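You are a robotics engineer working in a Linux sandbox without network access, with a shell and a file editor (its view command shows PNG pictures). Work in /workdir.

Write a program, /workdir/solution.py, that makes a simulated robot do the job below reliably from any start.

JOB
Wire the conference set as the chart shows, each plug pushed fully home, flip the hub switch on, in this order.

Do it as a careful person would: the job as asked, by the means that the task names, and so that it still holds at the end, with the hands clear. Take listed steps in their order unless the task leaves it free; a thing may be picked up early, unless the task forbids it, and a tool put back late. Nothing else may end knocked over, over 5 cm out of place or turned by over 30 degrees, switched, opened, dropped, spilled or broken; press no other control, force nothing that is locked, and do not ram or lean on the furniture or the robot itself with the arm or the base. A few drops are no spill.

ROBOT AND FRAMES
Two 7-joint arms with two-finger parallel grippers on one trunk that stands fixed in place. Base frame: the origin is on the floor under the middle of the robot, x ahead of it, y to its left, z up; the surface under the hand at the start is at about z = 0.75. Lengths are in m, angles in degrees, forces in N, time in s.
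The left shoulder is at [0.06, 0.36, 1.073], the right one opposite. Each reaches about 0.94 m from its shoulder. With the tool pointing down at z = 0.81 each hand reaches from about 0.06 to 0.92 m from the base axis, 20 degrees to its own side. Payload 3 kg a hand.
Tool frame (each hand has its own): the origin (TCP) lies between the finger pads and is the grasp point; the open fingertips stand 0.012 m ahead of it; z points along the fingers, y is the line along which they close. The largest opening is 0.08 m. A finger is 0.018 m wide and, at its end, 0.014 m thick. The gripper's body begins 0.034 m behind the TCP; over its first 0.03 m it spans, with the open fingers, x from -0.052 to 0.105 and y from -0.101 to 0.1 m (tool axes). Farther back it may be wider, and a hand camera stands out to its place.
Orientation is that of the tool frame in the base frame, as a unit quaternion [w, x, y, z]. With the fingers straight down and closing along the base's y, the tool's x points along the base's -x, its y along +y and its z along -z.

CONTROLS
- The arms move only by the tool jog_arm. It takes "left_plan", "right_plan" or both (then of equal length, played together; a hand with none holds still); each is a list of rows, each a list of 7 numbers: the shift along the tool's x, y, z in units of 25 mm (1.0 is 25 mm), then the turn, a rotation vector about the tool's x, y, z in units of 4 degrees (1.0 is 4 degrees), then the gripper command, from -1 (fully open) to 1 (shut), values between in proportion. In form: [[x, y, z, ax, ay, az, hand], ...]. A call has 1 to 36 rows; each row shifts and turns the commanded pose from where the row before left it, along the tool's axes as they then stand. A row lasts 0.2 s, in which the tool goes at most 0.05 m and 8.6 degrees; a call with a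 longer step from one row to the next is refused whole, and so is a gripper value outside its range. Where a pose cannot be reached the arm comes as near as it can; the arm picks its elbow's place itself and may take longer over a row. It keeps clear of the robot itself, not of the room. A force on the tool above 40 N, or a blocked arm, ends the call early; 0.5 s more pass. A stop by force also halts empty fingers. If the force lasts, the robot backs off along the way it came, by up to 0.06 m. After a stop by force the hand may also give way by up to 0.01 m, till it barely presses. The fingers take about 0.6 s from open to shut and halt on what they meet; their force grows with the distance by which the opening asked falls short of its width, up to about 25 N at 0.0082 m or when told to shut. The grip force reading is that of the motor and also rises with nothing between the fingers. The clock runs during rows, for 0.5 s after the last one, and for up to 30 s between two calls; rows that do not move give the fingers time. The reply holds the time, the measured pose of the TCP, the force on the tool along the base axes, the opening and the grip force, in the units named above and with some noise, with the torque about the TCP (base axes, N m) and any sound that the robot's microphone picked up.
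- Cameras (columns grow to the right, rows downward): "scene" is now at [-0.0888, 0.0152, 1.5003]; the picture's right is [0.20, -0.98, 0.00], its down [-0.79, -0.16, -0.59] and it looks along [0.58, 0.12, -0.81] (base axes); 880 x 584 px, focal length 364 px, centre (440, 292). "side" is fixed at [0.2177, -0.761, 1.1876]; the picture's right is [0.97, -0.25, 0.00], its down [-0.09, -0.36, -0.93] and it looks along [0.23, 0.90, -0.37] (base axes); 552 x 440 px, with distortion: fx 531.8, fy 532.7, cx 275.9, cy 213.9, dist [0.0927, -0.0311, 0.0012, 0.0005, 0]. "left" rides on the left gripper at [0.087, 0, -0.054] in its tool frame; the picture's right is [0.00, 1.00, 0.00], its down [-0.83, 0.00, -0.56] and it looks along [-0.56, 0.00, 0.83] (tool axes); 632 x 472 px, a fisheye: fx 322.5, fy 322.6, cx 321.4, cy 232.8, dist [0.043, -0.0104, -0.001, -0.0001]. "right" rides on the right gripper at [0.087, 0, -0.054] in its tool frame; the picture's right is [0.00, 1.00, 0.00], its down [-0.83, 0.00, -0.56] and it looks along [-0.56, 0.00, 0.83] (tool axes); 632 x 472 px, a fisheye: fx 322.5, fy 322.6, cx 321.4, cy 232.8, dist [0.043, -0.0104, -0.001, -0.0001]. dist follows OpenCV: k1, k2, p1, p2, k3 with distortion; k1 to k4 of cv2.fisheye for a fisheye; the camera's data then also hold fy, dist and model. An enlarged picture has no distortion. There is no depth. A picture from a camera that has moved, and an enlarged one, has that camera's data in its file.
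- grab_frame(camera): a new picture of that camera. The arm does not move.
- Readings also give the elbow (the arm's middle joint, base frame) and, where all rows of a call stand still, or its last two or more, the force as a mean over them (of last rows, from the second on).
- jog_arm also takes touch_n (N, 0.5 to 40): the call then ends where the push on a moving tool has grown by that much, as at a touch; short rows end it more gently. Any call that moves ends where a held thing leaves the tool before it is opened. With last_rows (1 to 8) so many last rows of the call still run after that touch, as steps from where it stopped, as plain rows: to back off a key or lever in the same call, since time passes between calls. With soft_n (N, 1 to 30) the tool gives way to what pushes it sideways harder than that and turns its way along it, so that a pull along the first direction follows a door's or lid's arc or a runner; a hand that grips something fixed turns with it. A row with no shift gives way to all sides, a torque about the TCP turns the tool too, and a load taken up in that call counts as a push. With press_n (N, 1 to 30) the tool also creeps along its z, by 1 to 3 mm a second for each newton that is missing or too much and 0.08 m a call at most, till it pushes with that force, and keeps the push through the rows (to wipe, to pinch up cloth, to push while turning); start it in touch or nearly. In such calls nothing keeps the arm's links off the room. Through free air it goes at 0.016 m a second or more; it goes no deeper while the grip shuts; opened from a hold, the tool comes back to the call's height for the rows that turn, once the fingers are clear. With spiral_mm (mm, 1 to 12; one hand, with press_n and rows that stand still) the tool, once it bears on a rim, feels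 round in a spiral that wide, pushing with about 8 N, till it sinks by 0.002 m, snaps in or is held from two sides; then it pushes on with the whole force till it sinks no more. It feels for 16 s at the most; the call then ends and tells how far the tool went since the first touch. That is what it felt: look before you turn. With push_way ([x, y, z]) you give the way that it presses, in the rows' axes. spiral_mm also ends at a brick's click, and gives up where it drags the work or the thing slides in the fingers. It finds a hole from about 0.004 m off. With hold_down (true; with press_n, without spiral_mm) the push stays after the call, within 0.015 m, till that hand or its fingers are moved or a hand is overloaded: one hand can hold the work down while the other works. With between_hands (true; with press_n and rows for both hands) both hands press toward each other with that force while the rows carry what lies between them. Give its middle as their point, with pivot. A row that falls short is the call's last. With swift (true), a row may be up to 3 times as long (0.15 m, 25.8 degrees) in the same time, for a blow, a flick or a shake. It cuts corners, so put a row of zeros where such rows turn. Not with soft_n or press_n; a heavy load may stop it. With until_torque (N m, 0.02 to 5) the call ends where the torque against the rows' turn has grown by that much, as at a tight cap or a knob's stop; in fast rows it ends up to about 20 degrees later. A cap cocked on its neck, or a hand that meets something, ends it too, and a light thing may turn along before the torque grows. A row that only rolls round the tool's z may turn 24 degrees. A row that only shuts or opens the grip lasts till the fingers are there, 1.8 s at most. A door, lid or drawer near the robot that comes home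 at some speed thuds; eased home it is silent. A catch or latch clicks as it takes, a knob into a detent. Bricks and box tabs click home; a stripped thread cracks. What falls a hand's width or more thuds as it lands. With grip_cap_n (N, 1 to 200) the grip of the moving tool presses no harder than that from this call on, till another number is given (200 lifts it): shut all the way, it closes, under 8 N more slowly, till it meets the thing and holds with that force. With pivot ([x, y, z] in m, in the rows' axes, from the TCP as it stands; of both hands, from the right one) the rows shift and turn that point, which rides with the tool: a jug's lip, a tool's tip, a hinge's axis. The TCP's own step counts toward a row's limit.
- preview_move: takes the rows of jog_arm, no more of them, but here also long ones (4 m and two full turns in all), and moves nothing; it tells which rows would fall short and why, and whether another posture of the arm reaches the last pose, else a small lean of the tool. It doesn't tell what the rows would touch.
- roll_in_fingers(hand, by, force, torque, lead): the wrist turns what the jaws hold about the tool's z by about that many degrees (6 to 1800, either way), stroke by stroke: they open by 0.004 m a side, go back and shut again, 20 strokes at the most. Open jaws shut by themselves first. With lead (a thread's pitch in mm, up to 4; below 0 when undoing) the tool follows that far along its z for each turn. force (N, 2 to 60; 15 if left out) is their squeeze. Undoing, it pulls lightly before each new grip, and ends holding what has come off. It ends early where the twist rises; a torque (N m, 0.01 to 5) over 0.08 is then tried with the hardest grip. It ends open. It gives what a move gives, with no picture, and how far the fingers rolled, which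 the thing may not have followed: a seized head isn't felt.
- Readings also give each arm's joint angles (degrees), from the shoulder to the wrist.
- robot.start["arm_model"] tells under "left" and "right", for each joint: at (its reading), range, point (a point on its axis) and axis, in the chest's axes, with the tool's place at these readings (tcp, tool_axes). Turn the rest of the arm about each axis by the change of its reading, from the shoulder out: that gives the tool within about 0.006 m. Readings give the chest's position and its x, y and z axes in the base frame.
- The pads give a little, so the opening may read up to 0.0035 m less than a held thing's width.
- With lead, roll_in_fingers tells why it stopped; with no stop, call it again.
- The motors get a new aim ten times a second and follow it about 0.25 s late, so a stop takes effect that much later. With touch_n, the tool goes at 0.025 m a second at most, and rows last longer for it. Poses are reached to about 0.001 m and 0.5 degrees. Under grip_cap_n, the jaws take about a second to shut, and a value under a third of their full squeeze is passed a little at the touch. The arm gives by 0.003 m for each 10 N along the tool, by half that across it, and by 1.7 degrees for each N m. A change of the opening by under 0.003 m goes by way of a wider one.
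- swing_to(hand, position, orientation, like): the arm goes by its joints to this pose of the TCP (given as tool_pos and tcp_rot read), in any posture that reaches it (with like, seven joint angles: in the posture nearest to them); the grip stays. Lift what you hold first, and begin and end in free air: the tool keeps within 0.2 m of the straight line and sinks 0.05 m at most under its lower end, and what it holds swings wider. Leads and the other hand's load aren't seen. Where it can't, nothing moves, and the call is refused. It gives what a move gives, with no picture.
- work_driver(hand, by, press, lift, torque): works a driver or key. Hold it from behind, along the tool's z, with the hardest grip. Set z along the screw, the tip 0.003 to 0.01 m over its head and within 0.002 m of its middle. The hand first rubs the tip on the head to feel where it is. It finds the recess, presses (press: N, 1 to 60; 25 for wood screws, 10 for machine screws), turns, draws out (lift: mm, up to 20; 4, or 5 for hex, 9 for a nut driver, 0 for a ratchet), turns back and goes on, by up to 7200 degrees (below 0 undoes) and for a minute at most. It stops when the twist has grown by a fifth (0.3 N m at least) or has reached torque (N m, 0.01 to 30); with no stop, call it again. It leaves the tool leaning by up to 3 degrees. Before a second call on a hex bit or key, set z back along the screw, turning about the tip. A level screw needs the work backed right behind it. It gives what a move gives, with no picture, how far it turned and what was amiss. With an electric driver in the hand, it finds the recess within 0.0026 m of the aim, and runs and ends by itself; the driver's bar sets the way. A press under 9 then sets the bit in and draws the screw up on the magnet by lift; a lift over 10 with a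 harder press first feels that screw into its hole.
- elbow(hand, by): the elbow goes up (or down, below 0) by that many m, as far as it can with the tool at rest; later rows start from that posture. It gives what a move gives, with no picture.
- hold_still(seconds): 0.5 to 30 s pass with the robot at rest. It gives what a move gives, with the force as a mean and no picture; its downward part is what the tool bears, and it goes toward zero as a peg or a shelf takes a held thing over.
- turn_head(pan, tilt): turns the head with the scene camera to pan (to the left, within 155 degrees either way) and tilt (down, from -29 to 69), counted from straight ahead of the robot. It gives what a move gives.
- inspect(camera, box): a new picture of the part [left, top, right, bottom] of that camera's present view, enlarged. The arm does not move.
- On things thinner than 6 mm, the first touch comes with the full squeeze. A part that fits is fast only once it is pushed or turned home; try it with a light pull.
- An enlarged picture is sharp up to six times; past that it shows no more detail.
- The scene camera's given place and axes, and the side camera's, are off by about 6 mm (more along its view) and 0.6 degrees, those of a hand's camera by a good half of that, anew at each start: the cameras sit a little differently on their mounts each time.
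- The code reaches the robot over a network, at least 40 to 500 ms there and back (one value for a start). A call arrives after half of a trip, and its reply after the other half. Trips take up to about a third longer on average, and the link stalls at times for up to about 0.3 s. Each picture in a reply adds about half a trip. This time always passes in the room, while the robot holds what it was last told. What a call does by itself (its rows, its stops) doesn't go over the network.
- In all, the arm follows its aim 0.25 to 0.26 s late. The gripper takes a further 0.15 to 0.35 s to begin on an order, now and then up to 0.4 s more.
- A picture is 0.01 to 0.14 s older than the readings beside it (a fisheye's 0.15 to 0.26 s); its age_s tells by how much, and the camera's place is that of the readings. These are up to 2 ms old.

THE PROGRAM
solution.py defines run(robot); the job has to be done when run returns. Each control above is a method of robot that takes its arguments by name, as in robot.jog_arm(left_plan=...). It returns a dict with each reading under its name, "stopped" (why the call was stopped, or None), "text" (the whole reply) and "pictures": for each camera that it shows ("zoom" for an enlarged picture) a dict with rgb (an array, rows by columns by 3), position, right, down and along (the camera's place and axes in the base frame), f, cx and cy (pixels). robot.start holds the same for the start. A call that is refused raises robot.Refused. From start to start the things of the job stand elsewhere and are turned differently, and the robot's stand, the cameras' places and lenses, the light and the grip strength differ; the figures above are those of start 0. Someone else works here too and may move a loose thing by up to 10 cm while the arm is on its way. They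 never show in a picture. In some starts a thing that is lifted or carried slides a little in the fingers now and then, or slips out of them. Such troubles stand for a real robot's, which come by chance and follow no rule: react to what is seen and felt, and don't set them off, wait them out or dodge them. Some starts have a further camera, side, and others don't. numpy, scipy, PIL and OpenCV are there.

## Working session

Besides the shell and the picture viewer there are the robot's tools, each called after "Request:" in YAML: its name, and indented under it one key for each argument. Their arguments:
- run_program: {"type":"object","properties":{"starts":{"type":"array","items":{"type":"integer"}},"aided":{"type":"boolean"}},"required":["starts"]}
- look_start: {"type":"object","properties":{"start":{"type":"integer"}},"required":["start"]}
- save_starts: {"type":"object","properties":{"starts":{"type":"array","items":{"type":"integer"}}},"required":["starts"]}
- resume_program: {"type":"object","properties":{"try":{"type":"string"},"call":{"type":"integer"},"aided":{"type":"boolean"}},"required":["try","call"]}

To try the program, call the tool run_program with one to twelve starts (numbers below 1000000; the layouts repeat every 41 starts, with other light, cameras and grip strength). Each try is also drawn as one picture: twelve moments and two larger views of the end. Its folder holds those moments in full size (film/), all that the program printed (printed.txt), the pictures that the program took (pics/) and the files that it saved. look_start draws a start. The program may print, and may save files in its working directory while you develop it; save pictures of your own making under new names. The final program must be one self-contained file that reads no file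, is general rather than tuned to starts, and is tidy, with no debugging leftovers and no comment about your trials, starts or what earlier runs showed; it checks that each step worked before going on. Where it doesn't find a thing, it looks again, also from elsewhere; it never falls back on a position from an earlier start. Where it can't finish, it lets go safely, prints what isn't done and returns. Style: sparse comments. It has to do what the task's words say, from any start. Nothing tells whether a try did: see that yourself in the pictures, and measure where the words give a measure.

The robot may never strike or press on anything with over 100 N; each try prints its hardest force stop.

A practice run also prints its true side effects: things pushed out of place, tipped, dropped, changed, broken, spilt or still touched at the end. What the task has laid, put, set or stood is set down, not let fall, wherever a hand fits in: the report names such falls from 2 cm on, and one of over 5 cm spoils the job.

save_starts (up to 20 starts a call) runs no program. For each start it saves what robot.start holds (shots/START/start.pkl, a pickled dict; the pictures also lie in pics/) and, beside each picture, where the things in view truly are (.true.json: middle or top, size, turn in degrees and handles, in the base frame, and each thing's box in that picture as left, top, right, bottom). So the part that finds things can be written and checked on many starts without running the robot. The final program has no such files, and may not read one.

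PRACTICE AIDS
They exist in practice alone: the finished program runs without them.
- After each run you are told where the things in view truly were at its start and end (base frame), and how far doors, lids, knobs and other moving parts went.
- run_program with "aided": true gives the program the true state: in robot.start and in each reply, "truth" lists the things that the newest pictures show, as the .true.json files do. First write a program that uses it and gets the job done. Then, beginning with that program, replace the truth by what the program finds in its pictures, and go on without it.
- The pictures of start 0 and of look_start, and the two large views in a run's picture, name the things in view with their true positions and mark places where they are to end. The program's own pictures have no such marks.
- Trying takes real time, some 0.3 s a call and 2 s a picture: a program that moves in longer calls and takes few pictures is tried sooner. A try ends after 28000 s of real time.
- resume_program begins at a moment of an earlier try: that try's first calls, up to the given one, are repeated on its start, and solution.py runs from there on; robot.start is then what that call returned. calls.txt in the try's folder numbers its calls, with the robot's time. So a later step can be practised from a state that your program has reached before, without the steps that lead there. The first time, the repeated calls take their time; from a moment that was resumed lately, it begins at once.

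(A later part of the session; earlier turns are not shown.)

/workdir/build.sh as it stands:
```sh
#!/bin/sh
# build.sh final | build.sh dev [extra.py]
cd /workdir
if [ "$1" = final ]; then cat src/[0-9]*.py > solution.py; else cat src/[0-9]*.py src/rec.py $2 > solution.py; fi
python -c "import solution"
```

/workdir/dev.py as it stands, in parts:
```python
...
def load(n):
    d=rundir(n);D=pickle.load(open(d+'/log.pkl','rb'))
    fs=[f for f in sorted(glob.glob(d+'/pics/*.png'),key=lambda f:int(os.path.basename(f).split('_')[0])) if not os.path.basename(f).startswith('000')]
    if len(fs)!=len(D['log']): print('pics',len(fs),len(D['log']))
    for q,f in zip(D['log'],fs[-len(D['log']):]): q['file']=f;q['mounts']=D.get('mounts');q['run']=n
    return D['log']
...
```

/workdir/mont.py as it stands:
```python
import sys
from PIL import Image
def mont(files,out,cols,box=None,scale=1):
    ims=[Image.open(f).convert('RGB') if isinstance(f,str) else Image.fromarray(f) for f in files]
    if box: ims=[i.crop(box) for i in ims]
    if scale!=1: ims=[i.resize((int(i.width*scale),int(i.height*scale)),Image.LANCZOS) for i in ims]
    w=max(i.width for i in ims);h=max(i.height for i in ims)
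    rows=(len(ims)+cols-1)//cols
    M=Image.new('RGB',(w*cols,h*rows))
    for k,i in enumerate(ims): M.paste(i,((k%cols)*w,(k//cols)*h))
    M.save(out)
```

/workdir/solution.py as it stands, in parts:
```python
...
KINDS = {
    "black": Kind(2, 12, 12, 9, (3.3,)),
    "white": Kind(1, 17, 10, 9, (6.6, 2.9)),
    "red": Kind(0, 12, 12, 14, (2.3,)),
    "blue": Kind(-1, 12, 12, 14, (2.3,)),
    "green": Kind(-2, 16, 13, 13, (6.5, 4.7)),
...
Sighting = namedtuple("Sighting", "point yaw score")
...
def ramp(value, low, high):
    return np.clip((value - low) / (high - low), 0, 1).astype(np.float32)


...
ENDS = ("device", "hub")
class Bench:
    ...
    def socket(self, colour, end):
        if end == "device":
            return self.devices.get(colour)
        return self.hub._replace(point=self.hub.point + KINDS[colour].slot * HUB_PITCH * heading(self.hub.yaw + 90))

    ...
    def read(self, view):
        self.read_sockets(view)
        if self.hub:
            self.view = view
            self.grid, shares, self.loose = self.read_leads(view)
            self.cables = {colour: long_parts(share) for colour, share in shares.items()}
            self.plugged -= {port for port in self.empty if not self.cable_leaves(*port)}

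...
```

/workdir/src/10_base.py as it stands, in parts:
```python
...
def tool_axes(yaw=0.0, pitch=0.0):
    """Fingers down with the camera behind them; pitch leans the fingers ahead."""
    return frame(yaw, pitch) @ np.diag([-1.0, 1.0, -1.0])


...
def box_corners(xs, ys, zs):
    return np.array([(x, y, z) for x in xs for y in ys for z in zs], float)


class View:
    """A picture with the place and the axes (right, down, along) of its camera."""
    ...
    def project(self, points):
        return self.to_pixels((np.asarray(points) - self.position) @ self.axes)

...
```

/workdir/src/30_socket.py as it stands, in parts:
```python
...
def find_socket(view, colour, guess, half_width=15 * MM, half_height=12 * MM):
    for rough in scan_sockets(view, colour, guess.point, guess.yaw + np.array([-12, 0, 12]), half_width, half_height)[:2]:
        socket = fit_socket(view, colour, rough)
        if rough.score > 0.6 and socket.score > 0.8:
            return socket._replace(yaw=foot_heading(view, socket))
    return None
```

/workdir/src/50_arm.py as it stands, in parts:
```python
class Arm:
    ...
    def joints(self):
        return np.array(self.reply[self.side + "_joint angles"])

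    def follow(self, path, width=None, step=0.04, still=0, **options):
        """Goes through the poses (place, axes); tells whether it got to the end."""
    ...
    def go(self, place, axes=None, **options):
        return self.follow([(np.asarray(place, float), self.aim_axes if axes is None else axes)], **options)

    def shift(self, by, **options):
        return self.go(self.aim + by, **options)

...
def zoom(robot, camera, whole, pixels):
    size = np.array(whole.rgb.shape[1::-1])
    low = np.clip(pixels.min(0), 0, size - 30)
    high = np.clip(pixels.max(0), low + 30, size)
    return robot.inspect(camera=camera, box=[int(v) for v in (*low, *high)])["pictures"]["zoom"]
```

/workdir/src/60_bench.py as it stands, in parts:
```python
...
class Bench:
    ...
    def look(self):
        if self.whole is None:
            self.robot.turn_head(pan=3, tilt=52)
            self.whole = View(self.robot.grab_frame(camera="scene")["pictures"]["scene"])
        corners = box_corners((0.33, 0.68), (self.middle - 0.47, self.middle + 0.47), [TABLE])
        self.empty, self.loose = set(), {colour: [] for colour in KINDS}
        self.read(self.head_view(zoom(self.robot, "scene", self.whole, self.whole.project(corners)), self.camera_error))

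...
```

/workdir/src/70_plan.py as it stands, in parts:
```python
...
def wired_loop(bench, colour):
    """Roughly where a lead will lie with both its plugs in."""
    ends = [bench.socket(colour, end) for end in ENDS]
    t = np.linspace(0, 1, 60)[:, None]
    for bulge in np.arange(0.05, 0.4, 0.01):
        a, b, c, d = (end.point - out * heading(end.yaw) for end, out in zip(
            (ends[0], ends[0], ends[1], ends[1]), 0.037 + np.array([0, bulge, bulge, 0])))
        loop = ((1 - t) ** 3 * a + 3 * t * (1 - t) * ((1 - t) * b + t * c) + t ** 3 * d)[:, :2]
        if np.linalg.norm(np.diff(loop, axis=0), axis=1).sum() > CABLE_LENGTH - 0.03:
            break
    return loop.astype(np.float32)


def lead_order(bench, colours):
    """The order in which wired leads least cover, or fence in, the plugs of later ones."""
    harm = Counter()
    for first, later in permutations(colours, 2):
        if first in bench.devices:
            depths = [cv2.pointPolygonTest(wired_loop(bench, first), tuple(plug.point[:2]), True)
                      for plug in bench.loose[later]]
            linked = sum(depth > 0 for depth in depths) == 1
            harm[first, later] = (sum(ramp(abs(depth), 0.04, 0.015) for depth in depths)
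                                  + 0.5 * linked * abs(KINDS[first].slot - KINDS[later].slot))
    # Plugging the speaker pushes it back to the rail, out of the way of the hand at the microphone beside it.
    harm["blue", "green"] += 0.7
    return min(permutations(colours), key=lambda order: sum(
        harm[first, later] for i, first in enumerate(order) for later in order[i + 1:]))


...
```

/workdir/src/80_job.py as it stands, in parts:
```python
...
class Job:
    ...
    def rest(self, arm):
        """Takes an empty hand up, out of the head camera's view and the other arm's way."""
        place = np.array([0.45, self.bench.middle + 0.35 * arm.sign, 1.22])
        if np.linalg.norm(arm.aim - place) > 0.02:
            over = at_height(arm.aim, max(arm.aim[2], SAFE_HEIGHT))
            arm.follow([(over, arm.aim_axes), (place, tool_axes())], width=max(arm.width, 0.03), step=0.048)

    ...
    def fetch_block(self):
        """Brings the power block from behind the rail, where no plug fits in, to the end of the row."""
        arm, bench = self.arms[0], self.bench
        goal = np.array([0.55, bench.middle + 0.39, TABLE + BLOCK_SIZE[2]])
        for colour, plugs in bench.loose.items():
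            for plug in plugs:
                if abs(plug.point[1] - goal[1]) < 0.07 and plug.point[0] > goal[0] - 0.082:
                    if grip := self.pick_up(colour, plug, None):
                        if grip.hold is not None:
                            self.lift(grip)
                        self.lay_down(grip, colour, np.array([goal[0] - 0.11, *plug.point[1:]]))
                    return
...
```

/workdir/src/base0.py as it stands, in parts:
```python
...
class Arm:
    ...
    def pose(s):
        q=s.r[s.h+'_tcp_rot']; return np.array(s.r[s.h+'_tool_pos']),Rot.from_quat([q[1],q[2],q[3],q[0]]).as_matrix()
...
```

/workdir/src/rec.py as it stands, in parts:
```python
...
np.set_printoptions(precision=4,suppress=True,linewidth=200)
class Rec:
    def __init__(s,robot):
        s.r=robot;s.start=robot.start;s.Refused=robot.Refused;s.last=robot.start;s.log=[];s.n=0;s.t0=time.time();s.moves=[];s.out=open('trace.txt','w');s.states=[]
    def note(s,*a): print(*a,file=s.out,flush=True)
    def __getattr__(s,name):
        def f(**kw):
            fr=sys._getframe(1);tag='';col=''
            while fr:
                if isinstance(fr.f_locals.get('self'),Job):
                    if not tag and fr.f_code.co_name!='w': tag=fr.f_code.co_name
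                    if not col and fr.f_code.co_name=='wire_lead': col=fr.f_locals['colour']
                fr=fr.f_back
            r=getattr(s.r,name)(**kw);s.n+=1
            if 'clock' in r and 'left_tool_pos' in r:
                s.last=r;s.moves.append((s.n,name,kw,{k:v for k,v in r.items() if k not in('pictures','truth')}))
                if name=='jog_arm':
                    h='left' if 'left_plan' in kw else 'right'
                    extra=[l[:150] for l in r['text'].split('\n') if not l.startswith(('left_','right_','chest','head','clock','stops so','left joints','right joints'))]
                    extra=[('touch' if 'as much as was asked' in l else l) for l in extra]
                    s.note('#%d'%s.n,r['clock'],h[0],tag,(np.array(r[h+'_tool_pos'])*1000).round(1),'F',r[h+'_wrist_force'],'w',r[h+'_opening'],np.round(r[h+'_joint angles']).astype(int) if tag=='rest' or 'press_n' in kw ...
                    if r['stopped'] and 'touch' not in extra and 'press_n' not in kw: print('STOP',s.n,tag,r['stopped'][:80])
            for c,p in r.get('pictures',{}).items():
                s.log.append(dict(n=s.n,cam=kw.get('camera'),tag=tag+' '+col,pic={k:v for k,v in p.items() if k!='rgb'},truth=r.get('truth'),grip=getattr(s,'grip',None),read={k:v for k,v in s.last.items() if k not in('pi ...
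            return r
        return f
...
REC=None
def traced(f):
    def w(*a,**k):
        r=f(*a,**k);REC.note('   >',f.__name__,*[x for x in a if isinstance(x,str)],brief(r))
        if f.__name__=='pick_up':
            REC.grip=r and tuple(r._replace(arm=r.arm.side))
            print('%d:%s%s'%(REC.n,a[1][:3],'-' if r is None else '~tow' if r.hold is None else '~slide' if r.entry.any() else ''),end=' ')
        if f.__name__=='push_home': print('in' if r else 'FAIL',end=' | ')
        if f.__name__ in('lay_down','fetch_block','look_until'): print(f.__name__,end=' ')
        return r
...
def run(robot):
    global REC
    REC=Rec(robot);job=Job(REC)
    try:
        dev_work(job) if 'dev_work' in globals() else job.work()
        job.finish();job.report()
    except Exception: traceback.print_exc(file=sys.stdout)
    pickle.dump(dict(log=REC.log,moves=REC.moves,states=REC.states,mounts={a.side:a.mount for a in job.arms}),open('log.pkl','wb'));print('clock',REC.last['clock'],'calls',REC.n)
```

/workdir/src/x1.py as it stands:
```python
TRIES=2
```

```bash
cd /workdir && python - <<'E'
p='/workdir/src/70_plan.py';s=open(p).read()
s=s.replace("    ends = [bench.socket(colour, end) for end in ENDS]\n","    ends = [bench.socket(colour, end) or Sighting(bench.hub.point + [0, BLOCK_SLOT, 0], 0, 0) for end in ENDS]\n")
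s=s.replace('''        if first in bench.devices:
            depths = [cv2.pointPolygonTest(wired_loop(bench, first), tuple(plug.point[:2]), True)
                      for plug in bench.loose[later]]
            linked = sum(depth > 0 for depth in depths) == 1
            harm[first, later] = (sum(ramp(abs(depth), 0.04, 0.015) for depth in depths)
                                  + 0.5 * linked * abs(KINDS[first].slot - KINDS[later].slot))
''','''        loop = wired_loop(bench, first)
        depths = [cv2.pointPolygonTest(loop, tuple(plug.point[:2]), True) for plug in bench.loose[later]]
        linked = sum(depth > 0 for depth in depths) == 1
        harm[first, later] = (sum(ramp(abs(depth), 0.04, 0.015) for depth in depths)
                              + 0.5 * linked * abs(KINDS[first].slot - KINDS[later].slot))
''')
open(p,'w').write(s)
E
sed -i 's/^BLOCK_SIZE = .*/&\nBLOCK_SLOT = 0.39/' src/35_block.py; sed -i 's/bench.middle + 0.39, TABLE + BLOCK/bench.middle + BLOCK_SLOT, TABLE + BLOCK/' src/80_job.py; ./build.sh dev src/x1.py
```

```text
(no output)
```

Request:
run_program:
  starts: [43]
  aided: true

```text
start 43: the program crashed; ended at 1290 s after 597 calls; force stops 51, the hardest at 48 N; side effects: none; picture: runs/010_start43/film.png
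truly, at the start (base frame, m): black lead middle [0.344, 0.358, 0.752]; black plug middle [0.477, 0.4, 0.756], turned -88.0 degrees; black plug middle [0.48, 0.328, 0.756], turned -88.0 degrees; white lead middle [0.358, -0.125, 0.752]; white plug middle [0.495, -0.096, 0.755], turned -93.0 degrees; white plug middle [0.491, -0.168, 0.755], turned -93.0 degrees; red lead middle [0.36, 0.027, 0.753]; red plug middle [0.496, 0.067, 0.756], turned -88.0 degrees; red plug middle [0.498, -0.005, 0.756], turned -89.0 degrees; blue lead middle [0.333, 0.114, 0.753]; blue plug middle [0.448, 0.198, 0.756], turned -68.0 degrees; blue plug middle [0.473, 0.13, 0.756], turned -68.0 degrees; green lead middle [0.302, -0.367, 0.752]; green plug middle [0.405, -0.27, 0.756], turned -62.0 degrees; green plug middle [0.44, -0.334, 0.756], turned -62.0 degrees; hub switch middle [0.611, -0.038, 0.814], slid to 0.0 (shut 0.0, open 0.012)
truly, at the end (base frame, m): black lead middle [0.36, 0.377, 0.752]; black plug middle [0.486, 0.388, 0.756], turned -98.0 degrees; black plug middle [0.492, 0.294, 0.756], turned -116.0 degrees; white lead middle [0.426, 0.106, 0.762]; white plug middle [0.496, 0.274, 0.779], turned -74.0 degrees; white plug middle [0.569, 0.049, 0.782], turned -82.0 degrees; red lead middle [0.487, 0.052, 0.773]; red plug middle [0.579, 0.196, 0.782], turned -87.0 degrees; red plug middle [0.573, 0.012, 0.782], turned -87.0 degrees; blue lead middle [0.469, -0.014, 0.77]; blue plug middle [0.576, -0.025, 0.782], turned -87.0 degrees; blue plug middle [0.491, -0.142, 0.782], turned -90.0 degrees; green lead middle [0.448, -0.182, 0.761]; green plug middle [0.577, -0.064, 0.782], turned -86.0 degrees; green plug middle [0.573, -0.302, 0.78], turned -93.0 degrees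; hub switch middle [0.625, -0.039, 0.814], slid to 0.0 (shut 0.0, open 0.012)
truly, parts that move: hub switch slides from 0 (shut) to 12 (open) mm: 0 at the start, 0 to 0 on the way, 0 at the end
pped in row 5 (left hand): the force on the tool passed its limit at 40 N (th
STOP 554 push_home stopped in row 1 (left hand): the force on the tool passed its limit at 40 N (th
STOP 555 push_home stopped in row 1 (left hand): the arm was blocked (forearm on something outside)
STOP 556 push_home stopped in row 1 (left hand): the force on the tool passed its limit at 40 N (th
STOP 557 push_home stopped in row 1 (left hand): the arm was blocked; the commanded pose is now the
FAIL | STOP 567 push_home stopped in row 5 (left hand): the force on the tool passed its limit at 40 N (th
STOP 568 push_home stopped in row 1 (left hand): the force on the tool passed its limit at 43 N (th
STOP 569 push_home stopped in row 1 (left hand): the arm was blocked (forearm on something outside)
STOP 570 push_home stopped in row 1 (left hand): the arm was blocked (forearm on something outside)
STOP 571 push_home stopped in row 1 (left hand): the force on the tool passed its limit at 40 N (th
STOP 575 push_home stopped in row 2 (left hand): the arm was blocked (forearm on something outside)
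STOP 576 push_home stopped in row 3 (left hand): the arm was blocked; the commanded pose is now the
FAIL | STOP 581 push_home stopped in row 5 (left hand): the force on the tool passed its limit at 40 N (th
STOP 582 push_home stopped in row 1 (left hand): the force on the tool passed its limit at 40 N (th
STOP 583 push_home stopped in row 1 (left hand): the arm was blocked (forearm on something outside)
STOP 584 push_home stopped in row 1 (left hand): the arm was blocked (forearm on something outside)
STOP 585 push_home stopped in row 1 (left hand): the arm was blocked (hand on something outside); t
FAIL | lay_down Not done: black lead at the device, black lead at the hub, white lead at the device, blue lead at the device, hub switch
Traceback (most recent call last):
  File "solution.py", line 1249, in run
    pickle.dump(dict(log=REC.log,moves=REC.moves,states=REC.states,mounts={a.side:a.mount for a in job.arms}),open('log.pkl','wb'));print('clock',REC.last['clock'],'calls',REC.n)
    ~~~~~~~~~~~^^^^^^^^^^^^^^^^^^^^^^^^^^^^^^^^^^^^^^^^^^^^^^^^^^^^^^^^^^^^^^^^^^^^^^^^^^^^^^^^^^^^^^^^^^^^^^^^^^^^^^^^^^^^^^^^^^^^
AttributeError: Can't get local object 'Rec.__getattr__.<locals>.f'
```

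```bash
cd /workdir; head -75 runs/010_start43/trace.txt | cut -c1-230
```

```text
#1 2.2 l rest [ 449.6  350.9 1220. ] F [0.9, 0.3, -0.7] w 0.0297 [  3 -31  -1 127   0  84   2]
#2 4.9 r rest [ 449.6 -348.2 1220.4] F [0.3, 0.1, -0.3] w 0.0303 [  2 -31  -1 127   0  84   2]
#3 6.0 l prepare [ 449.3  351.1 1220. ] F [-0.7, 0.7, -0.4] w 0.0297 
#5 8.0 r prepare [ 449.4 -348.3 1221.1] F [0.1, 0.2, 0.0] w 0.0303 
   > bench 9 plugged 0 empty 10 [2, 2, 2, 2, 2]
   > lead_order ('red', 'white', 'green', 'blue', 'black')
   > best_grip red device Grip(l [490.  68.] yaw 3 p8 roll 0 style [0.019, 0.0, 0.0] entry [0. 0. 0.] hold [-19.   0.  -0.])
#12 20.2 l pick_up [490.1  67.  840.9] F [0.2, -0.2, -0.5] w 0.0187 
   > fit_plug red S([493.9  67.3] 1.0 0.85)
   > best_grip red device Grip(l [489.  67.] yaw 1 p8 roll 0 style [0.019, 0.0, 0.0] entry [0. 0. 0.] hold [-19.   0.  -0.])
#14 22.8 l set_fingers [489.7  65.9 778.9] F [0.4, -0.5, 0.6] w 0.0187 
#15 23.8 l set_fingers [489.5  67.2 778.6] F [0.0, 0.9, -0.3] w 0.0187 
#16 26.5 l set_fingers [487.8  68.2 763.6] F [-0.4, 1.2, -0.4] w 0.0187  stopped in row 9 (left hand): the force on the tool passed its limit at 40 N (the readings are from after the stop); the commanded pose is now the mea
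#17 27.6 l set_fingers [487.7  68.2 764.8] F [-0.5, 0.6, 0.4] w 0.0187 
#18 28.9 l pick_up [487.7  68.2 764.7] F [-0.1, -0.2, 0.0] w 0.0115 
   > pick_up red device Grip(l [489.  67.] yaw 1 p8 roll 0 style [0.019, 0.0, 0.0] entry [0. 0. 0.] hold [-19.   0.   8.])
#19 31.0 l lift [488.1  68.6 824.3] F [-0.6, -1.3, -0.2] w 0.0115 
   > holds red True
#21 33.8 l sight_socket [532.3 154.3 860. ] F [0.2, 0.2, 0.2] w 0.0115 
   > find_socket red S([591.8 197.5] 1.6 0.99)
   > holds red True
#24 37.3 l push_home [554.2 195.1 790.2] F [0.1, -0.5, -0.3] w 0.0115 
#25 38.4 l push_home [554.2 197.5 790.9] F [0.4, -0.6, 0.5] w 0.0115 
#26 39.5 l push_home [554.  197.1 789.9] F [0.6, -0.7, -0.6] w 0.0115 
#27 40.5 l push_home [554.  197.3 790.8] F [0.4, 0.0, -0.6] w 0.0115 
#28 41.6 l push_home [553.8 196.2 791.1] F [0.8, 0.9, -0.3] w 0.0115 
#29 47.0 l push_home [573.8 199.5 791.3] F [-0.7, 0.1, 0.3] w 0.0115 [  4  28  11 132 -26  16  40] the left tool went since the first touch: [0.0074, 0.0025, 0.0004] heard: snap stopped in row 3 (left hand): it sank and bears agai
#30 49.1 l push_home [570.7 199.1 791.3] F [2.6, 0.5, -1.7] w 0.0115 
#31 50.6 l push_home [571.2 198.9 791.4] F [-5.0, -0.3, 0.2] w 0.0115 
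   > push_home red True
#32 52.7 l let_go [571.3 198.9 791.3] F [-0.1, 0.2, -0.4] w 0.019 
#33 54.4 l let_go [544.  198.6 850.9] F [1.0, 0.1, -0.7] w 0.019 
#34 57.4 l rest [ 452.8  369.1 1218.7] F [0.4, -0.5, 0.0] w 0.03 [ -8 -30   5 126   2  84  -4]
   > bench 35 plugged 1 empty 9 [2, 2, 1, 2, 2]
   > best_grip red hub Grip(l [494.  -4.] yaw 0 p0 roll 0 style [0.017, 0.0, 0.0] entry [0. 0. 0.] hold [-17.   0.  -0.])
#36 63.0 l pick_up [496.   -4.1 845.7] F [-0.6, -0.1, -0.6] w 0.0194 
   > fit_plug red S([495.5  -4.9] 0.0 0.85)
   > best_grip red hub Grip(l [492.  -5.] yaw 0 p0 roll 0 style [0.017, 0.0, 0.0] entry [0. 0. 0.] hold [-17.   0.  -0.])
#38 65.5 l set_fingers [493.7  -5.9 778.6] F [0.1, -0.4, -0.1] w 0.0194 
#39 66.6 l set_fingers [492.6  -5.  778.4] F [-0.5, -0.1, -1.2] w 0.0194 
#40 69.6 l set_fingers [491.7  -4.4 762.4] F [0.1, 0.0, -0.5] w 0.0194  touch
#41 70.8 l set_fingers [491.6  -4.3 763.9] F [-0.2, -0.2, -0.3] w 0.0194 
#42 72.1 l pick_up [491.7  -4.3 763.9] F [-0.9, -0.3, 0.1] w 0.0113 
   > pick_up red hub Grip(l [492.  -5.] yaw 0 p0 roll 0 style [0.017, 0.0, 0.0] entry [0. 0. 0.] hold [-17.    0.    7.7])
#43 74.2 l lift [490.1  -3.8 825.7] F [-0.1, -0.3, -0.8] w 0.0113 
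   > holds red True
#45 76.7 l sight_socket [514.7 -26.3 859.6] F [-0.9, 0.1, -0.3] w 0.0113 
   > find_socket red S([575.5  16.5] -1.1 0.99)
   > holds red True
#48 80.2 l push_home [537.8  17.  789.4] F [-0.1, 0.2, -0.9] w 0.0113 
#49 87.7 l push_home [557.4  16.4 789.7] F [-0.2, 0.0, 0.0] w 0.0113 [ 13  38  21 112 -23  35  49] the left tool went since the first touch: [0.0069, -0.0007, 0.0004] heard: snap stopped in row 3 (left hand): it sank and bears aga
#50 89.6 l push_home [556.4  16.6 789.8] F [9.4, -3.0, -1.9] w 0.0113 
#51 90.9 l push_home [556.4  16.5 789.9] F [-2.2, 0.6, 0.5] w 0.0113 
   > push_home red True
#52 92.4 l let_go [557.4  16.4 789.8] F [-0.2, -0.1, -0.9] w 0.0191 
#53 94.1 l let_go [527.9  17.6 849.6] F [-0.1, -0.5, -0.1] w 0.0191 
#54 97.4 l rest [ 448.3  365.5 1219.7] F [-0.4, 0.0, 0.4] w 0.0302 [-10 -31   7 127   3  84  -4]
   > bench 55 plugged 2 empty 8 [2, 2, 0, 2, 2]
   > lead_order ('white', 'green', 'blue', 'black')
   > best_grip white device Grip(l [491. -95.] yaw -3 p8 roll 0 style [0.019, 0.0, 0.0] entry [0. 0. 0.] hold [-19.   0.  -0.])
#56 103.1 l pick_up [491.9 -95.7 844.1] F [0.5, 0.4, 0.3] w 0.024 
   > fit_plug white S([494.7 -96.3] -3.0 0.76)
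   > best_grip white device Grip(l [490. -96.] yaw -3 p8 roll 0 style [0.019, 0.0, 0.0] entry [0. 0. 0.] hold [-19.   0.  -0.])
#58 105.5 l set_fingers [491.2 -95.6 779. ] F [-1.3, -0.9, 0.2] w 0.024 
#59 106.6 l set_fingers [490.4 -96.3 778.9] F [-0.1, -0.5, 0.1] w 0.024 
#60 109.7 l set_fingers [488.  -96.6 763.6] F [0.3, 0.6, -0.4] w 0.024  touch
#61 110.8 l set_fingers [488.  -96.7 764.9] F [0.4, -1.0, -0.1] w 0.024 
#62 112.2 l pick_up [488.  -96.7 764.8] F [0.9, 0.3, -0.5] w 0.0164 
   > pick_up white device Grip(l [490. -96.] yaw -3 p8 roll 0 style [0.019, 0.0, 0.0] entry [0. 0. 0.] hold [-19.    0.    9.1])
#63 114.3 l lift [488.6 -96.5 825.6] F [-0.3, -0.7, 0.2] w 0.0164 
   > holds white True
#65 119.5 l sight_socket [512.8 264.7 860.6] F [-0.2, -0.2, -1.0] w 0.0164 
   > find_socket white S([571.7 307. ] -7.3 0.99)
   > holds white True
#68 122.9 l push_home [539.2 311.2 791.7] F [0.2, -0.2, 0.3] w 0.0164 
```

View /workdir/runs/010_start43/film.png

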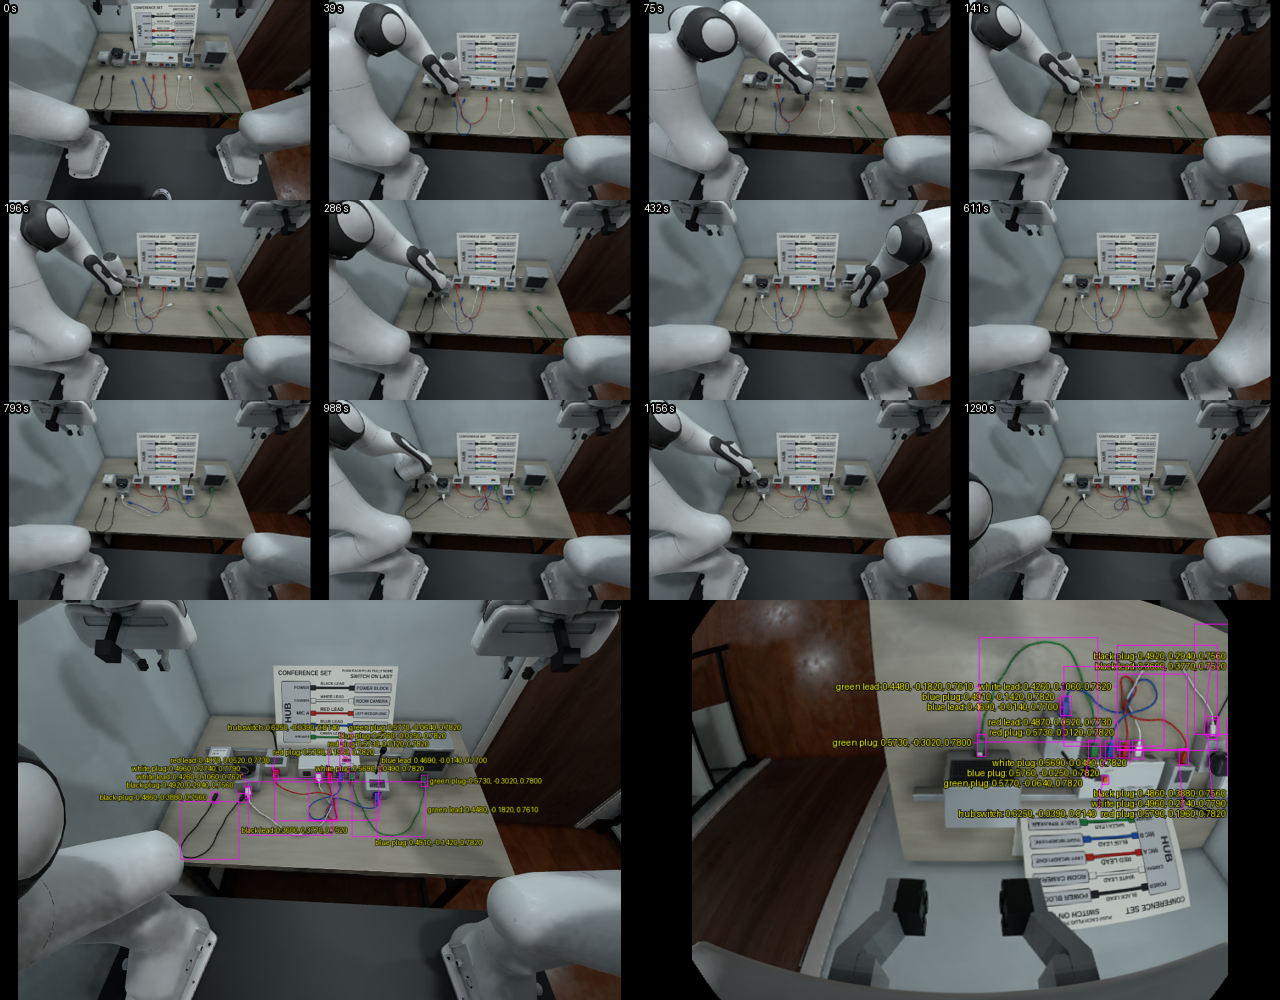

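```bash
cd /workdir && T=runs/010_start43/trace.txt; sq(){ sed -E 's/the (left|right) tool went since the first touch:/went/; s/stopped in row ([0-9]+) \((left|right) hand\):/row\1/; s/the force on the tool passed its limit at/LIMIT/; s/; the commanded pose.*//; s/\(the readings.*//; s/ +/ /g' | cut -c1-210; }; awk '/^#68 /,/^#84 /' $T | grep -v holds | sq; echo; grep -A1 "first touch" $T | grep -v '^--' | sed -n '13,56p' | sq; echo; grep -E "l rest|r rest" $T | sq | cut -d' ' -f1,3,14- | tr '\n' ' '
```

```text
#68 122.9 l push_home [539.2 311.2 791.7] F [0.2, -0.2, 0.3] w 0.0164 
#69 128.0 l push_home [564.1 304.8 792.3] F [-3.0, 0.0, -1.0] w 0.0163 [-16 26 16 139 -38 7 27] went [0.0199, -0.0055, 0.0002] row3 it sank and bears again, or is held from two sides
#70 129.9 l push_home [560.2 306.4 791.6] F [0.0, 0.1, -3.1] w 0.0163 
#71 140.8 l push_home [567.3 297.9 793.3] F [-2.6, 0.5, -2.6] w 0.0163 [-18 26 18 139 -36 6 25] went [0.0042, -0.007, 0.0019] row3 it sank and bears again, or is held from two sides
#72 142.7 l push_home [564.5 299.3 793.3] F [0.9, -0.2, -3.0] w 0.0163 
#73 144.5 l push_home [547.5 301.6 792.7] F [0.8, -0.5, -4.0] w 0.0163 
#74 146.0 l push_home [536.7 302.7 835. ] F [-1.0, 0.8, -0.1] w 0.0163 
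 > push_home white False
#75 148.1 l sight_socket [509.9 262.5 859.2] F [0.3, -0.4, 0.0] w 0.0163 
 > find_socket white None
#77 150.9 l sight_socket [510.7 352.2 860.8] F [-1.0, 0.3, -0.2] w 0.0163 
 > find_socket white S([539.9 302.2] -8.2 0.97)
#80 154.5 l push_home [507.2 308.4 791.7] F [-0.6, 0.7, -0.3] w 0.0163 
#81 155.6 l push_home [507.1 307.8 792.8] F [-0.3, -0.4, 0.1] w 0.0163 
#82 156.6 l push_home [507.3 306.6 791.7] F [0.8, 0.2, -0.1] w 0.0163 
#83 164.9 l push_home [563.5 296.1 791.9] F [-2.2, -1.1, -0.7] w 0.0163 [-14 26 14 139 -37 6 27] went [0.0502, -0.0098, -0.0006] row3 it sank and bears again, or is held from two sides
#84 167.1 l push_home [559.2 296.8 790.7] F [0.6, -0.5, -3.7] w 0.0163 

#94 195.8 l push_home [567.6 279.3 792.4] F [-2.4, 1.0, -1.3] w 0.0163 [-10 26 12 138 -38 6 32] went [0.0527, -0.0117, -0.0005] row3 it sank and bears again, or is held from two sides
#95 197.7 l push_home [564.2 279.8 792. ] F [1.0, 0.7, -3.4] w 0.0163 
#96 215.2 l push_home [569.5 280.2 797.8] F [-6.1, -1.2, -2.7] w 0.0163 [-12 25 15 138 -35 8 28] went [0.0025, 0.0008, 0.0059]
#97 217.1 l push_home [568.2 281.5 799.4] F [-0.1, 0.4, -3.3] w 0.0163 
#123 263.4 l push_home [563.1 56.4 790.9] F [3.1, 1.1, -1.3] w 0.0161 [ 16 34 14 117 -14 32 39] went [0.0103, 0.0018, 0.0004] heard: snap row3 it sank and bears again, or is held from two sides
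#124 265.3 l push_home [561.2 56.6 790.8] F [8.2, -0.8, -3.9] w 0.0161 
#155 328.0 r push_home [573.4 -61.3 789.4] F [-1.7, 0.2, 0.1] w 0.0152 [ 24 34 6 115 -6 32 36] went [0.0221, -0.0046, 0.0005] heard: snap row3 it sank and bears again, or is held from two sides
#156 330.1 r push_home [571.5 -61.2 789.5] F [4.2, 2.5, -1.4] w 0.0152 
#179 375.6 r push_home [ 563.9 -313.1 791.3] F [-3.6, -0.4, -0.9] w 0.0149 [ 24 29 -26 142 -45 -15 52] went [0.0265, -0.0051, -0.0009] row3 it sank and bears again, or is held from two sides
#180 377.7 r push_home [ 561.2 -313.4 789.9] F [1.6, -0.1, -5.9] w 0.0149 
#181 395.2 r push_home [ 564.6 -311.3 794. ] F [-5.0, 2.2, -3.8] w 0.0149 [ 21 28 -23 142 -44 -13 51] went [0.0018, 0.0017, 0.0034]
#182 397.3 r push_home [ 563.3 -311.9 793.3] F [2.4, -0.8, -6.0] w 0.0149 
#190 412.1 r push_home [ 563.8 -313.5 790.9] F [-2.7, 0.2, -1.9] w 0.0149 [ 17 27 -16 145 -25 -14 29] went [0.0127, 0.0003, -0.0006] row3 it sank and bears again, or is held from two sides
#191 414.1 r push_home [ 559.8 -313.4 789.3] F [0.6, 0.5, -7.2] w 0.0149 
#192 431.6 r push_home [ 562.8 -307.7 791.6] F [-9.4, -5.5, -3.6] w 0.0149 [ 21 27 -18 145 -21 -15 28] went [0.0002, 0.0057, 0.0013]
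#193 433.8 r push_home [ 561.9 -305.2 791.4] F [-2.2, -2.4, -5.3] w 0.0149 
#206 454.2 r push_home [ 535.4 -308.5 794.5] F [-0.2, -0.2, -0.8] w 0.0149 [ 6 23 -2 150 -7 -11 11] went [0.0113, 0.0013, 0.0032] row3 LIMIT 40 N 
#207 456.1 r push_home [ 531.3 -308. 794.2] F [0.2, -0.1, 0.5] w 0.0149 
#208 462.6 r push_home [ 557.8 -307. 797.8] F [-1.6, -0.1, -0.4] w 0.0149 [ 6 24 -2 146 -7 -9 11] went [0.0215, 0.0007, 0.0036] row3 it sank and bears again, or is held from two sides
#209 464.4 r push_home [ 554.2 -307.4 797.8] F [-0.4, 0.2, -0.4] w 0.0149 
#232 518.8 r push_home [ 562.7 -308.1 791.9] F [-3.0, 0.1, -1.4] w 0.0152 [ 14 26 -14 143 -34 -12 37] went [0.0063, -0.0004, 0.0021] row3 it sank and bears again, or is held from two sides
#233 520.9 r push_home [ 559.3 -307.1 790.5] F [1.8, 0.3, -6.2] w 0.0152 
#234 538.4 r push_home [ 563.3 -304.3 789.3] F [-13.7, -5.2, 1.0] w 0.0152 [ 21 28 -20 144 -29 -15 36] went [0.0016, 0.0035, -0.0025]
#235 540.5 r push_home [ 562.8 -303.8 789.1] F [-2.7, -3.9, -3.4] w 0.0152 
#246 559.5 r push_home [ 561.7 -303.5 789.8] F [-1.5, 0.8, -2.0] w 0.0152 [ 18 27 -15 145 -19 -13 25] went [0.0085, -0.0034, 0.0002] row3 it sank and bears again, or is held from two sides
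#247 561.5 r push_home [ 558.4 -303.3 788.4] F [-0.2, -0.4, -5.9] w 0.0152 
#248 579.2 r push_home [ 563.4 -302.8 790.6] F [-5.7, 4.6, -6.0] w 0.0152 [ 21 27 -16 145 -17 -14 24] went [0.0027, 0.0007, 0.0013]
#249 581.3 r push_home [ 562.4 -304.2 791. ] F [-0.3, 0.0, -5.6] w 0.0152 
#262 600.7 r push_home [ 531.9 -300.8 792.6] F [-4.2, -0.1, -1.3] w 0.0152 [ 20 23 -17 149 -26 -10 33] went [0.0041, -0.0002, 0.0019] row3 LIMIT 40 N 
#263 602.8 r push_home [ 528.7 -300.6 793.3] F [0.4, 0.4, -0.6] w 0.0152 
#264 609.3 r push_home [ 563.4 -302.9 791.9] F [-4.0, 0.6, -1.6] w 0.0152 [ 23 28 -20 145 -23 -15 32] went [0.0327, -0.0028, -0.0014] row3 it sank and bears again, or is held from two sides
#265 611.4 r push_home [ 560.4 -303.1 790. ] F [1.6, -0.1, -6.3] w 0.0152 
#288 653.4 r push_home [ 565. -304.3 792. ] F [-3.4, -0.8, -1.1] w 0.0151 [ 29 32 -33 138 -63 -18 69] went [0.0094, -0.0009, -0.0004] row3 it sank and bears again, or is held from two sides
#289 655.5 r push_home [ 560.8 -303.7 790.1] F [0.4, 0.4, -5.6] w 0.0151 
#290 666.2 r push_home [ 564.3 -300.9 788.9] F [-3.3, -2.5, -2.0] w 0.0151 [ 38 36 -40 141 -51 -24 64] went [0.0024, 0.0029, -0.0014] row3 it sank and bears again, or is held from two sides
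#291 668.4 r push_home [ 561.7 -299.6 788.8] F [2.6, -0.5, -4.9] w 0.0151 
#300 697.2 r push_home [ 559.1 -303.1 791. ] F [-6.0, -0.3, 1.1] w 0.0151 [ 6 26 -7 143 -37 -11 39] went [0.0036, -0.0039, -0.0011]
#301 699.3 r push_home [ 556. -303.2 790.2] F [0.3, -0.5, 0.0] w 0.0151 
#302 707.1 r push_home [ 564.1 -303.5 788.3] F [-3.1, 0.7, -1.1] w 0.0151 [ 20 30 -19 144 -30 -20 37] went [0.0051, -0.0005, -0.0018] row3 it sank and bears again, or is held from two sides
#303 709.2 r push_home [ 561.7 -303.7 788.3] F [3.7, 0.0, -2.7] w 0.0151 
#325 753.0 r push_home [ 570.3 -156. 794.6] F [-1.4, 0.1, 0.3] w 0.0113 [ -7 31 24 128 -60 20 74] went [0.0253, -0.0033, 0.001] heard: snap row3 it sank and bears again, or is held from two sides
#326 754.8 r push_home [ 566.7 -155. 794.6] F [1.5, 1.5, 0.3] w 0.0113 
#327 772.5 r push_home [ 573. -163.2 804. ] F [-7.3, 5.0, -2.8] w 0.0112 [ -6 29 24 128 -56 24 70] went [0.0033, -0.0079, 0.0094]
#328 774.4 r push_home [ 571.7 -164.9 804.2] F [0.0, 1.7, -4.1] w 0.0112 

#1 l w 0.0297 [ 3 -31 -1 127 0 84 2] #2 r 0.0303 [ 2 -31 -1 127 0 84 2] #34 l 0.03 [ -8 -30 5 126 2 84 -4] #54 l 0.0302 [-10 -31 7 127 3 84 -4] #104 l w 0.03 [-17 -31 12 127 6 83 -8] #128 l 0.0301 [ -1 -30 0 126 0 84 -1] #132 l 0.0301 [ -1 -30 0 126 0 84 -1] #136 l 0.0297 [ -2 -30 0 127 0 84 -2] #160 r 0.03 [ 11 -31 -5 127 -3 84 6] #216 r 0.03 [ 35 -34 -23 127 -13 85 16] #272 r 0.03 [ 22 -32 -14 128 -8 84 11] #307 r 0.03 [-12 -30 12 126 6 84 -2] #339 r 0.03 [ -6 -30 8 126 4 84 0] #360 r 0.0298 [ 3 -30 0 127 0 83 4] #364 r 0.0298 [ 4 -31 0 128 0 83 4] #368 r 0.0297 [ 4 -31 -1 127 0 84 4] #427 l 0.0302 [-16 -32 11 127 6 84 -7] hardest press of base, trunk or arm so far: 37 N #483 l 0.0301 [-25 -32 19 126 10 85 -10] hardest press of base, trunk or arm so far: 43 N #539 l 0.0303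 [-31 -34 22 127 12 85 -13] hardest press of base, trunk or arm so far: 51 N #596 l 0.0301 [-30 -34 22 127 12 85 -12] hardest press of base, trunk or arm so far: 53 N 
```

```bash
cd /workdir && cat > tr.sh <<'E'
#!/bin/bash
# tr.sh rundir from to
awk -v a=$2 -v b=$3 '/^#/{n=substr($1,2)+0} n>=a && n<=b' runs/$1*/trace.txt | sed -E 's/the (left|right) tool went since the first touch:/went/; s/stopped in row ([0-9]+) \((left|right) hand\):/row\1/; s/the force on the tool passed its limit at/LIMIT/; s/; the commanded pose.*//; s/\(the readings.*//; s/it sank and bears again, or is held from two sides/sank/; s/hardest press of base, trunk or arm so far:/HP/; s/ +/ /g' | cut -c1-200
E
chmod +x tr.sh; ./tr.sh 010 368 392; ls runs/010_start43/film; python - <<'E'
import pickle,numpy as np
S=pickle.load(open('/workdir/shots/2/start.pkl','rb'))
m=S['arm_model']['left']
print(m if not isinstance(m,dict) else {k:v for k,v in m.items()})
E
```

```text
#368 856.4 r rest [ 448.7 -335.1 1219.2] F [-0.8, 1.1, 0.3] w 0.0297 [ 4 -31 -1 127 0 84 4]
 > bench 369 plugged 6 empty 2 [2, 2, 0, 1, 0]
 > lead_order ('black',)
 > best_grip black device Grip(l [475. 401.] yaw 3 p0 roll 0 style [0.017, 0.0, 0.0] entry [0. 0. 0.] hold [-17. 0. -0.])
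#370 861.1 l pick_up [473.6 402.2 841.5] F [-0.1, 0.5, -0.5] w 0.0187 
 > fit_plug black S([477.3 401. ] 2.0 0.57)
 > best_grip black device Grip(l [474. 401.] yaw 2 p0 roll 0 style [0.017, 0.0, 0.0] entry [0. 0. 0.] hold [-17. 0. -0.])
#372 863.7 l set_fingers [471.6 401.3 776.5] F [0.7, -0.4, 0.4] w 0.0187 
#373 865.5 l set_fingers [472.5 401.4 775.6] F [0.0, 0.2, 0.7] w 0.0187 
#374 866.6 l set_fingers [473.6 400.3 775.6] F [0.1, -0.3, -0.4] w 0.0187 
#375 867.7 l set_fingers [474.6 400.4 775.8] F [0.3, 0.9, 0.5] w 0.0187 
#376 870.7 l set_fingers [476.3 400.9 762.3] F [0.0, -0.1, 0.0] w 0.0187 touch
#377 871.8 l set_fingers [476.4 400.9 762.3] F [-0.1, -0.8, 0.3] w 0.0187 
#378 873.3 l pick_up [476.4 400.9 762.4] F [0.3, 0.2, 0.4] w 0.0117 
 > pick_up black device Grip(l [474. 401.] yaw 2 p0 roll 0 style [0.017, 0.0, 0.0] entry [0. 0. 0.] hold [-17. 0. 6.3])
#379 875.4 l lift [475.1 401. 824.6] F [0.0, 0.0, -1.1] w 0.0116 
 > holds black True
#381 877.8 l sight_socket [521.4 365.2 859. ] F [0.0, 0.2, 0.4] w 0.0116 
 > find_socket black S([583.5 407.5] -0.0 0.99)
 > holds black True
#384 880.7 l push_home [535.6 395.5 827.6] F [1.0, -0.4, 0.0] w 0.0116 row5 LIMIT 40 N 
#385 882.0 l push_home [535.6 401.3 821.5] F [1.0, 3.3, 1.8] w 0.0116 row1 LIMIT 40 N 
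#386 883.8 l push_home [538.8 403.9 815.3] F [0.7, -0.7, 0.1] w 0.0116 row1 LIMIT 40 N 
#387 884.8 l push_home [541.2 404.8 808.9] F [-8.8, -1.3, 32.0] w 0.0116 
#388 886.0 l push_home [543. 404.6 806.7] F [0.5, -1.0, -0.2] w 0.0116 row1 LIMIT 42 N 
#389 892.8 l push_home [568.8 407.3 808.2] F [-0.7, 0.1, -0.3] w 0.0116 [-21 23 13 133 19 26 -30] went [0.0101, 0.002, 0.001] row3 sank
#390 894.9 l push_home [565.2 407.1 808.1] F [0.6, 0.6, -1.6] w 0.0116 
#391 912.6 l push_home [568.5 409.3 801.5] F [-9.7, 0.5, 1.4] w 0.0116 [-21 24 13 133 19 26 -30] went [-0.0008, 0.002, -0.0066]
#392 914.7 l push_home [567.9 409.1 801.9] F [-0.8, -0.1, -0.4] w 0.0116 
00_0s.png
01_39s.png
02_75s.png
03_141s.png
04_196s.png
05_286s.png
06_432s.png
07_611s.png
08_793s.png
09_988s.png
10_1156s.png
11_1290s.png
{'at': [16.5, -6.19, 4.8, 124.49, 0.59, 61.68, 21.02], 'range': [[-164.0, 164.0], [-99.0, 99.0], [-164.0, 164.0], [6.0, 174.0], [-164.0, 164.0], [-33.0, 179.0], [-209.0, 119.0]], 'point': [[0.06, 0.36, 0.0], [0.06, 0.36, 0.0], [0.0273, 0.3697, 0.3142], [0.1037, 0.3398, 0.323], [0.4556, 0.2039, 0.2135], [0.4556, 0.2039, 0.2135], [0.5377, 0.1723, 0.1065]], 'axis': [[0.0, 0.0, -1.0], [0.2841, 0.9588, 0.0], [0.1034, -0.0306, -0.9942], [0.3629, 0.9318, 0.009], [-0.8219, 0.3155, 0.4744], [0.3584, 0.9336, 0.0], [-0.0001, 0.0, 1.0]], 'slides': [False, False, False, False, False, False, False], 'tcp': [0.5377, 0.1723, 0.0065], 'tool_axes': [[-1.0, -0.0003, -0.0001], [-0.0003, 1.0, 0.0], [0.0001, 0.0, -1.0]]}
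```

```bash
cd /workdir && python - <<'E'
from mont import mont
import glob
from PIL import Image
import numpy as np
F=sorted(glob.glob('runs/010_start43/film/*'))
ims=[np.array(Image.open(f).convert('RGB')) for f in F]
print([i.shape for i in ims])
h,w=ims[9].shape[:2]
S=[np.array(Image.open(f).convert('RGB')) for f in sorted(glob.glob('shots/*/pics/000_side.png'))[:2]]
mont([ims[9],ims[6]]+S,'v/a.png',2)
E
```

```text
[(400, 640, 3), (400, 640, 3), (400, 640, 3), (400, 640, 3), (400, 640, 3), (400, 640, 3), (400, 640, 3), (400, 640, 3), (400, 640, 3), (400, 640, 3), (400, 640, 3), (400, 640, 3)]
```

View /workdir/v/a.png

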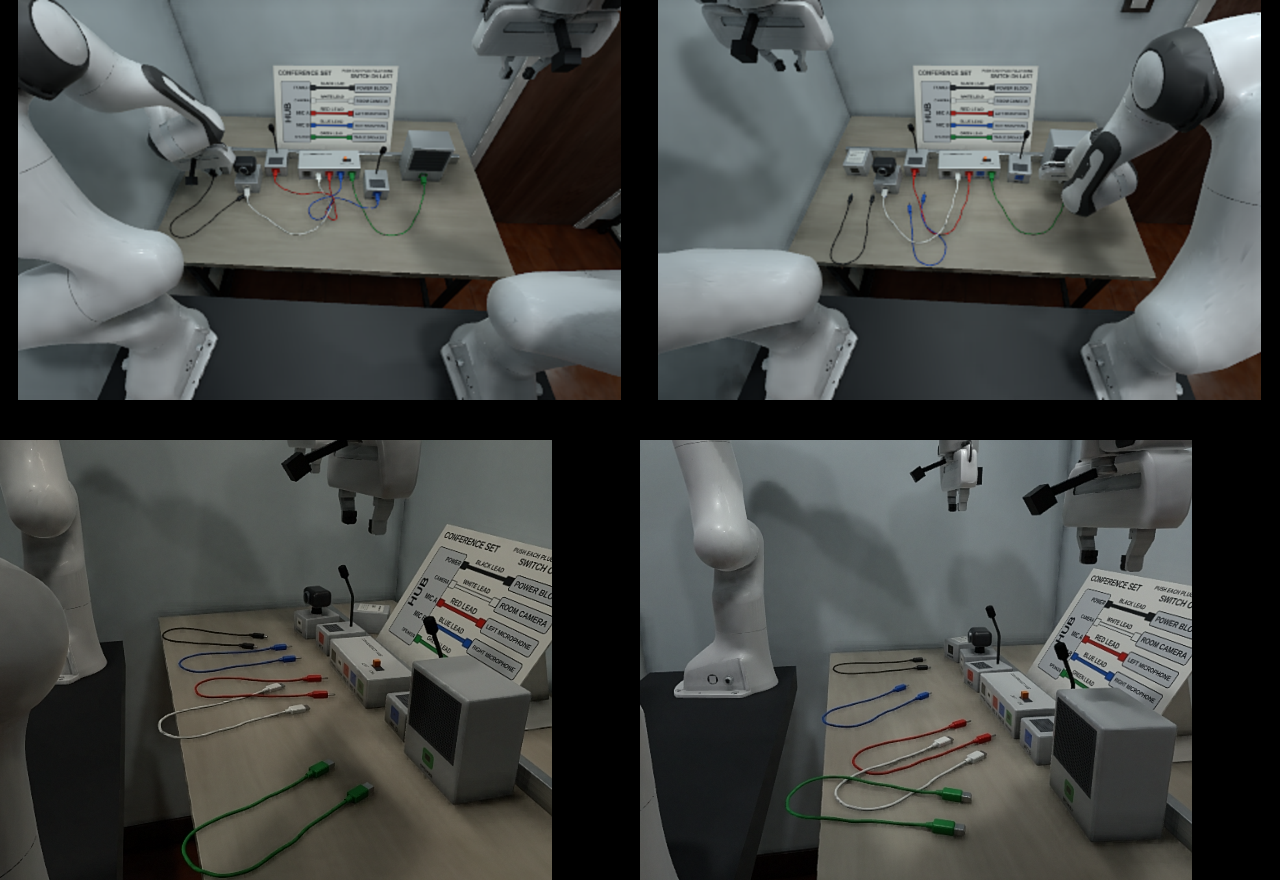

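```bash
cd /workdir && python - <<'E'
p='src/rec.py';s=open(p).read()
s=s.replace("s.states=[]","s.states=[];s.grip=None;s.bad=0").replace("getattr(s,'grip',None)","s.grip")
s=s.replace("            r=getattr(s.r,name)(**kw);s.n+=1\n","            if s.last['clock']-s.start['clock']>LIMIT_S or s.bad>=LIMIT_BAD: raise Abort()\n            r=getattr(s.r,name)(**kw);s.n+=1\n")
s=s.replace("class Rec:","LIMIT_S=650;LIMIT_BAD=3\nclass Abort(Exception): pass\nclass Rec:")
s=s.replace("print('STOP',s.n,tag,r['stopped'][:80])","print('STOP',s.n,tag,r['stopped'][28:80]);s.bad+=0.5")
s=s.replace("print('in' if r else 'FAIL',end=' | ')","print('in' if r else 'FAIL',end=' | ');REC.bad+=not r")
s=s.replace("            REC.grip=r and","            REC.bad+=0.7*(r is None);REC.grip=r and")
s=s.replace("    except Exception: traceback","    except Abort: print('ABORT')\n    except Exception: traceback")
s=s.replace("np.round(r[h+'_joint angles']).astype(int) if tag=='rest' or 'press_n' in kw else ''","'%s e%d'%(np.round(r[h+'_joint angles']).astype(int),r[h+'_elbow'][1]*1000) if tag in('rest','sight_socket','lift','') or 'press_n' in kw else ''")
open(p,'w').write(s)
E
cat > src/x2.py <<'E'
LIMIT_BAD=9
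def dev_work(job):
    L,R=job.arms;rb=job.robot
    job.rest(L)
    R.go([0.42,-0.15,1.36],tool_axes(72),width=0.03,step=0.048)
    rb.turn_head(pan=-18,tilt=8)
    w=View(rb.grab_frame(camera='scene')['pictures']['scene'])
    for yaw in (72,140):
        R.go(R.aim,tool_axes(yaw),still=1)
        zoom(rb,'scene',w,w.project(R.position+box_corners([0],(-0.16,0.16),(-0.02,0.2))))
    R.follow([(np.array([0.45,-0.3,1.1]),tool_axes(0)),(np.array([0.50,-0.32,0.86]),tool_axes(0,16)),(np.array([0.53,-0.32,0.792]),tool_axes(0,16))],width=0.015,step=0.048)
    R.shift([0.06,0,0],step=0.004,touch_n=13)
    for y,p in ((-0.32,16),(-0.32,8),(-0.32,24),(-0.32,32),(-0.21,16),(-0.17,16)):
        R.follow([(np.array([0.535,R.aim[1],0.792]),tool_axes(0,p)),(np.array([0.54,y,0.792]),tool_axes(0,p))],step=0.02)
        R.shift([0.035,0,0],step=0.003,touch_n=2.5);print(y,p,R.position,R.joints.round(),R.reply['right_elbow'])
    R.go([0.52,-0.3,0.86],tool_axes(0,8),width=0.06,still=1)
    g=Sighting(np.array([0.59,-0.32,0.782]),0,0);print(find_socket(R.look(g.point,0.06),'green',g,0.03,0.02))
E
./build.sh dev src/x2.py
```

```text
(no output)
```

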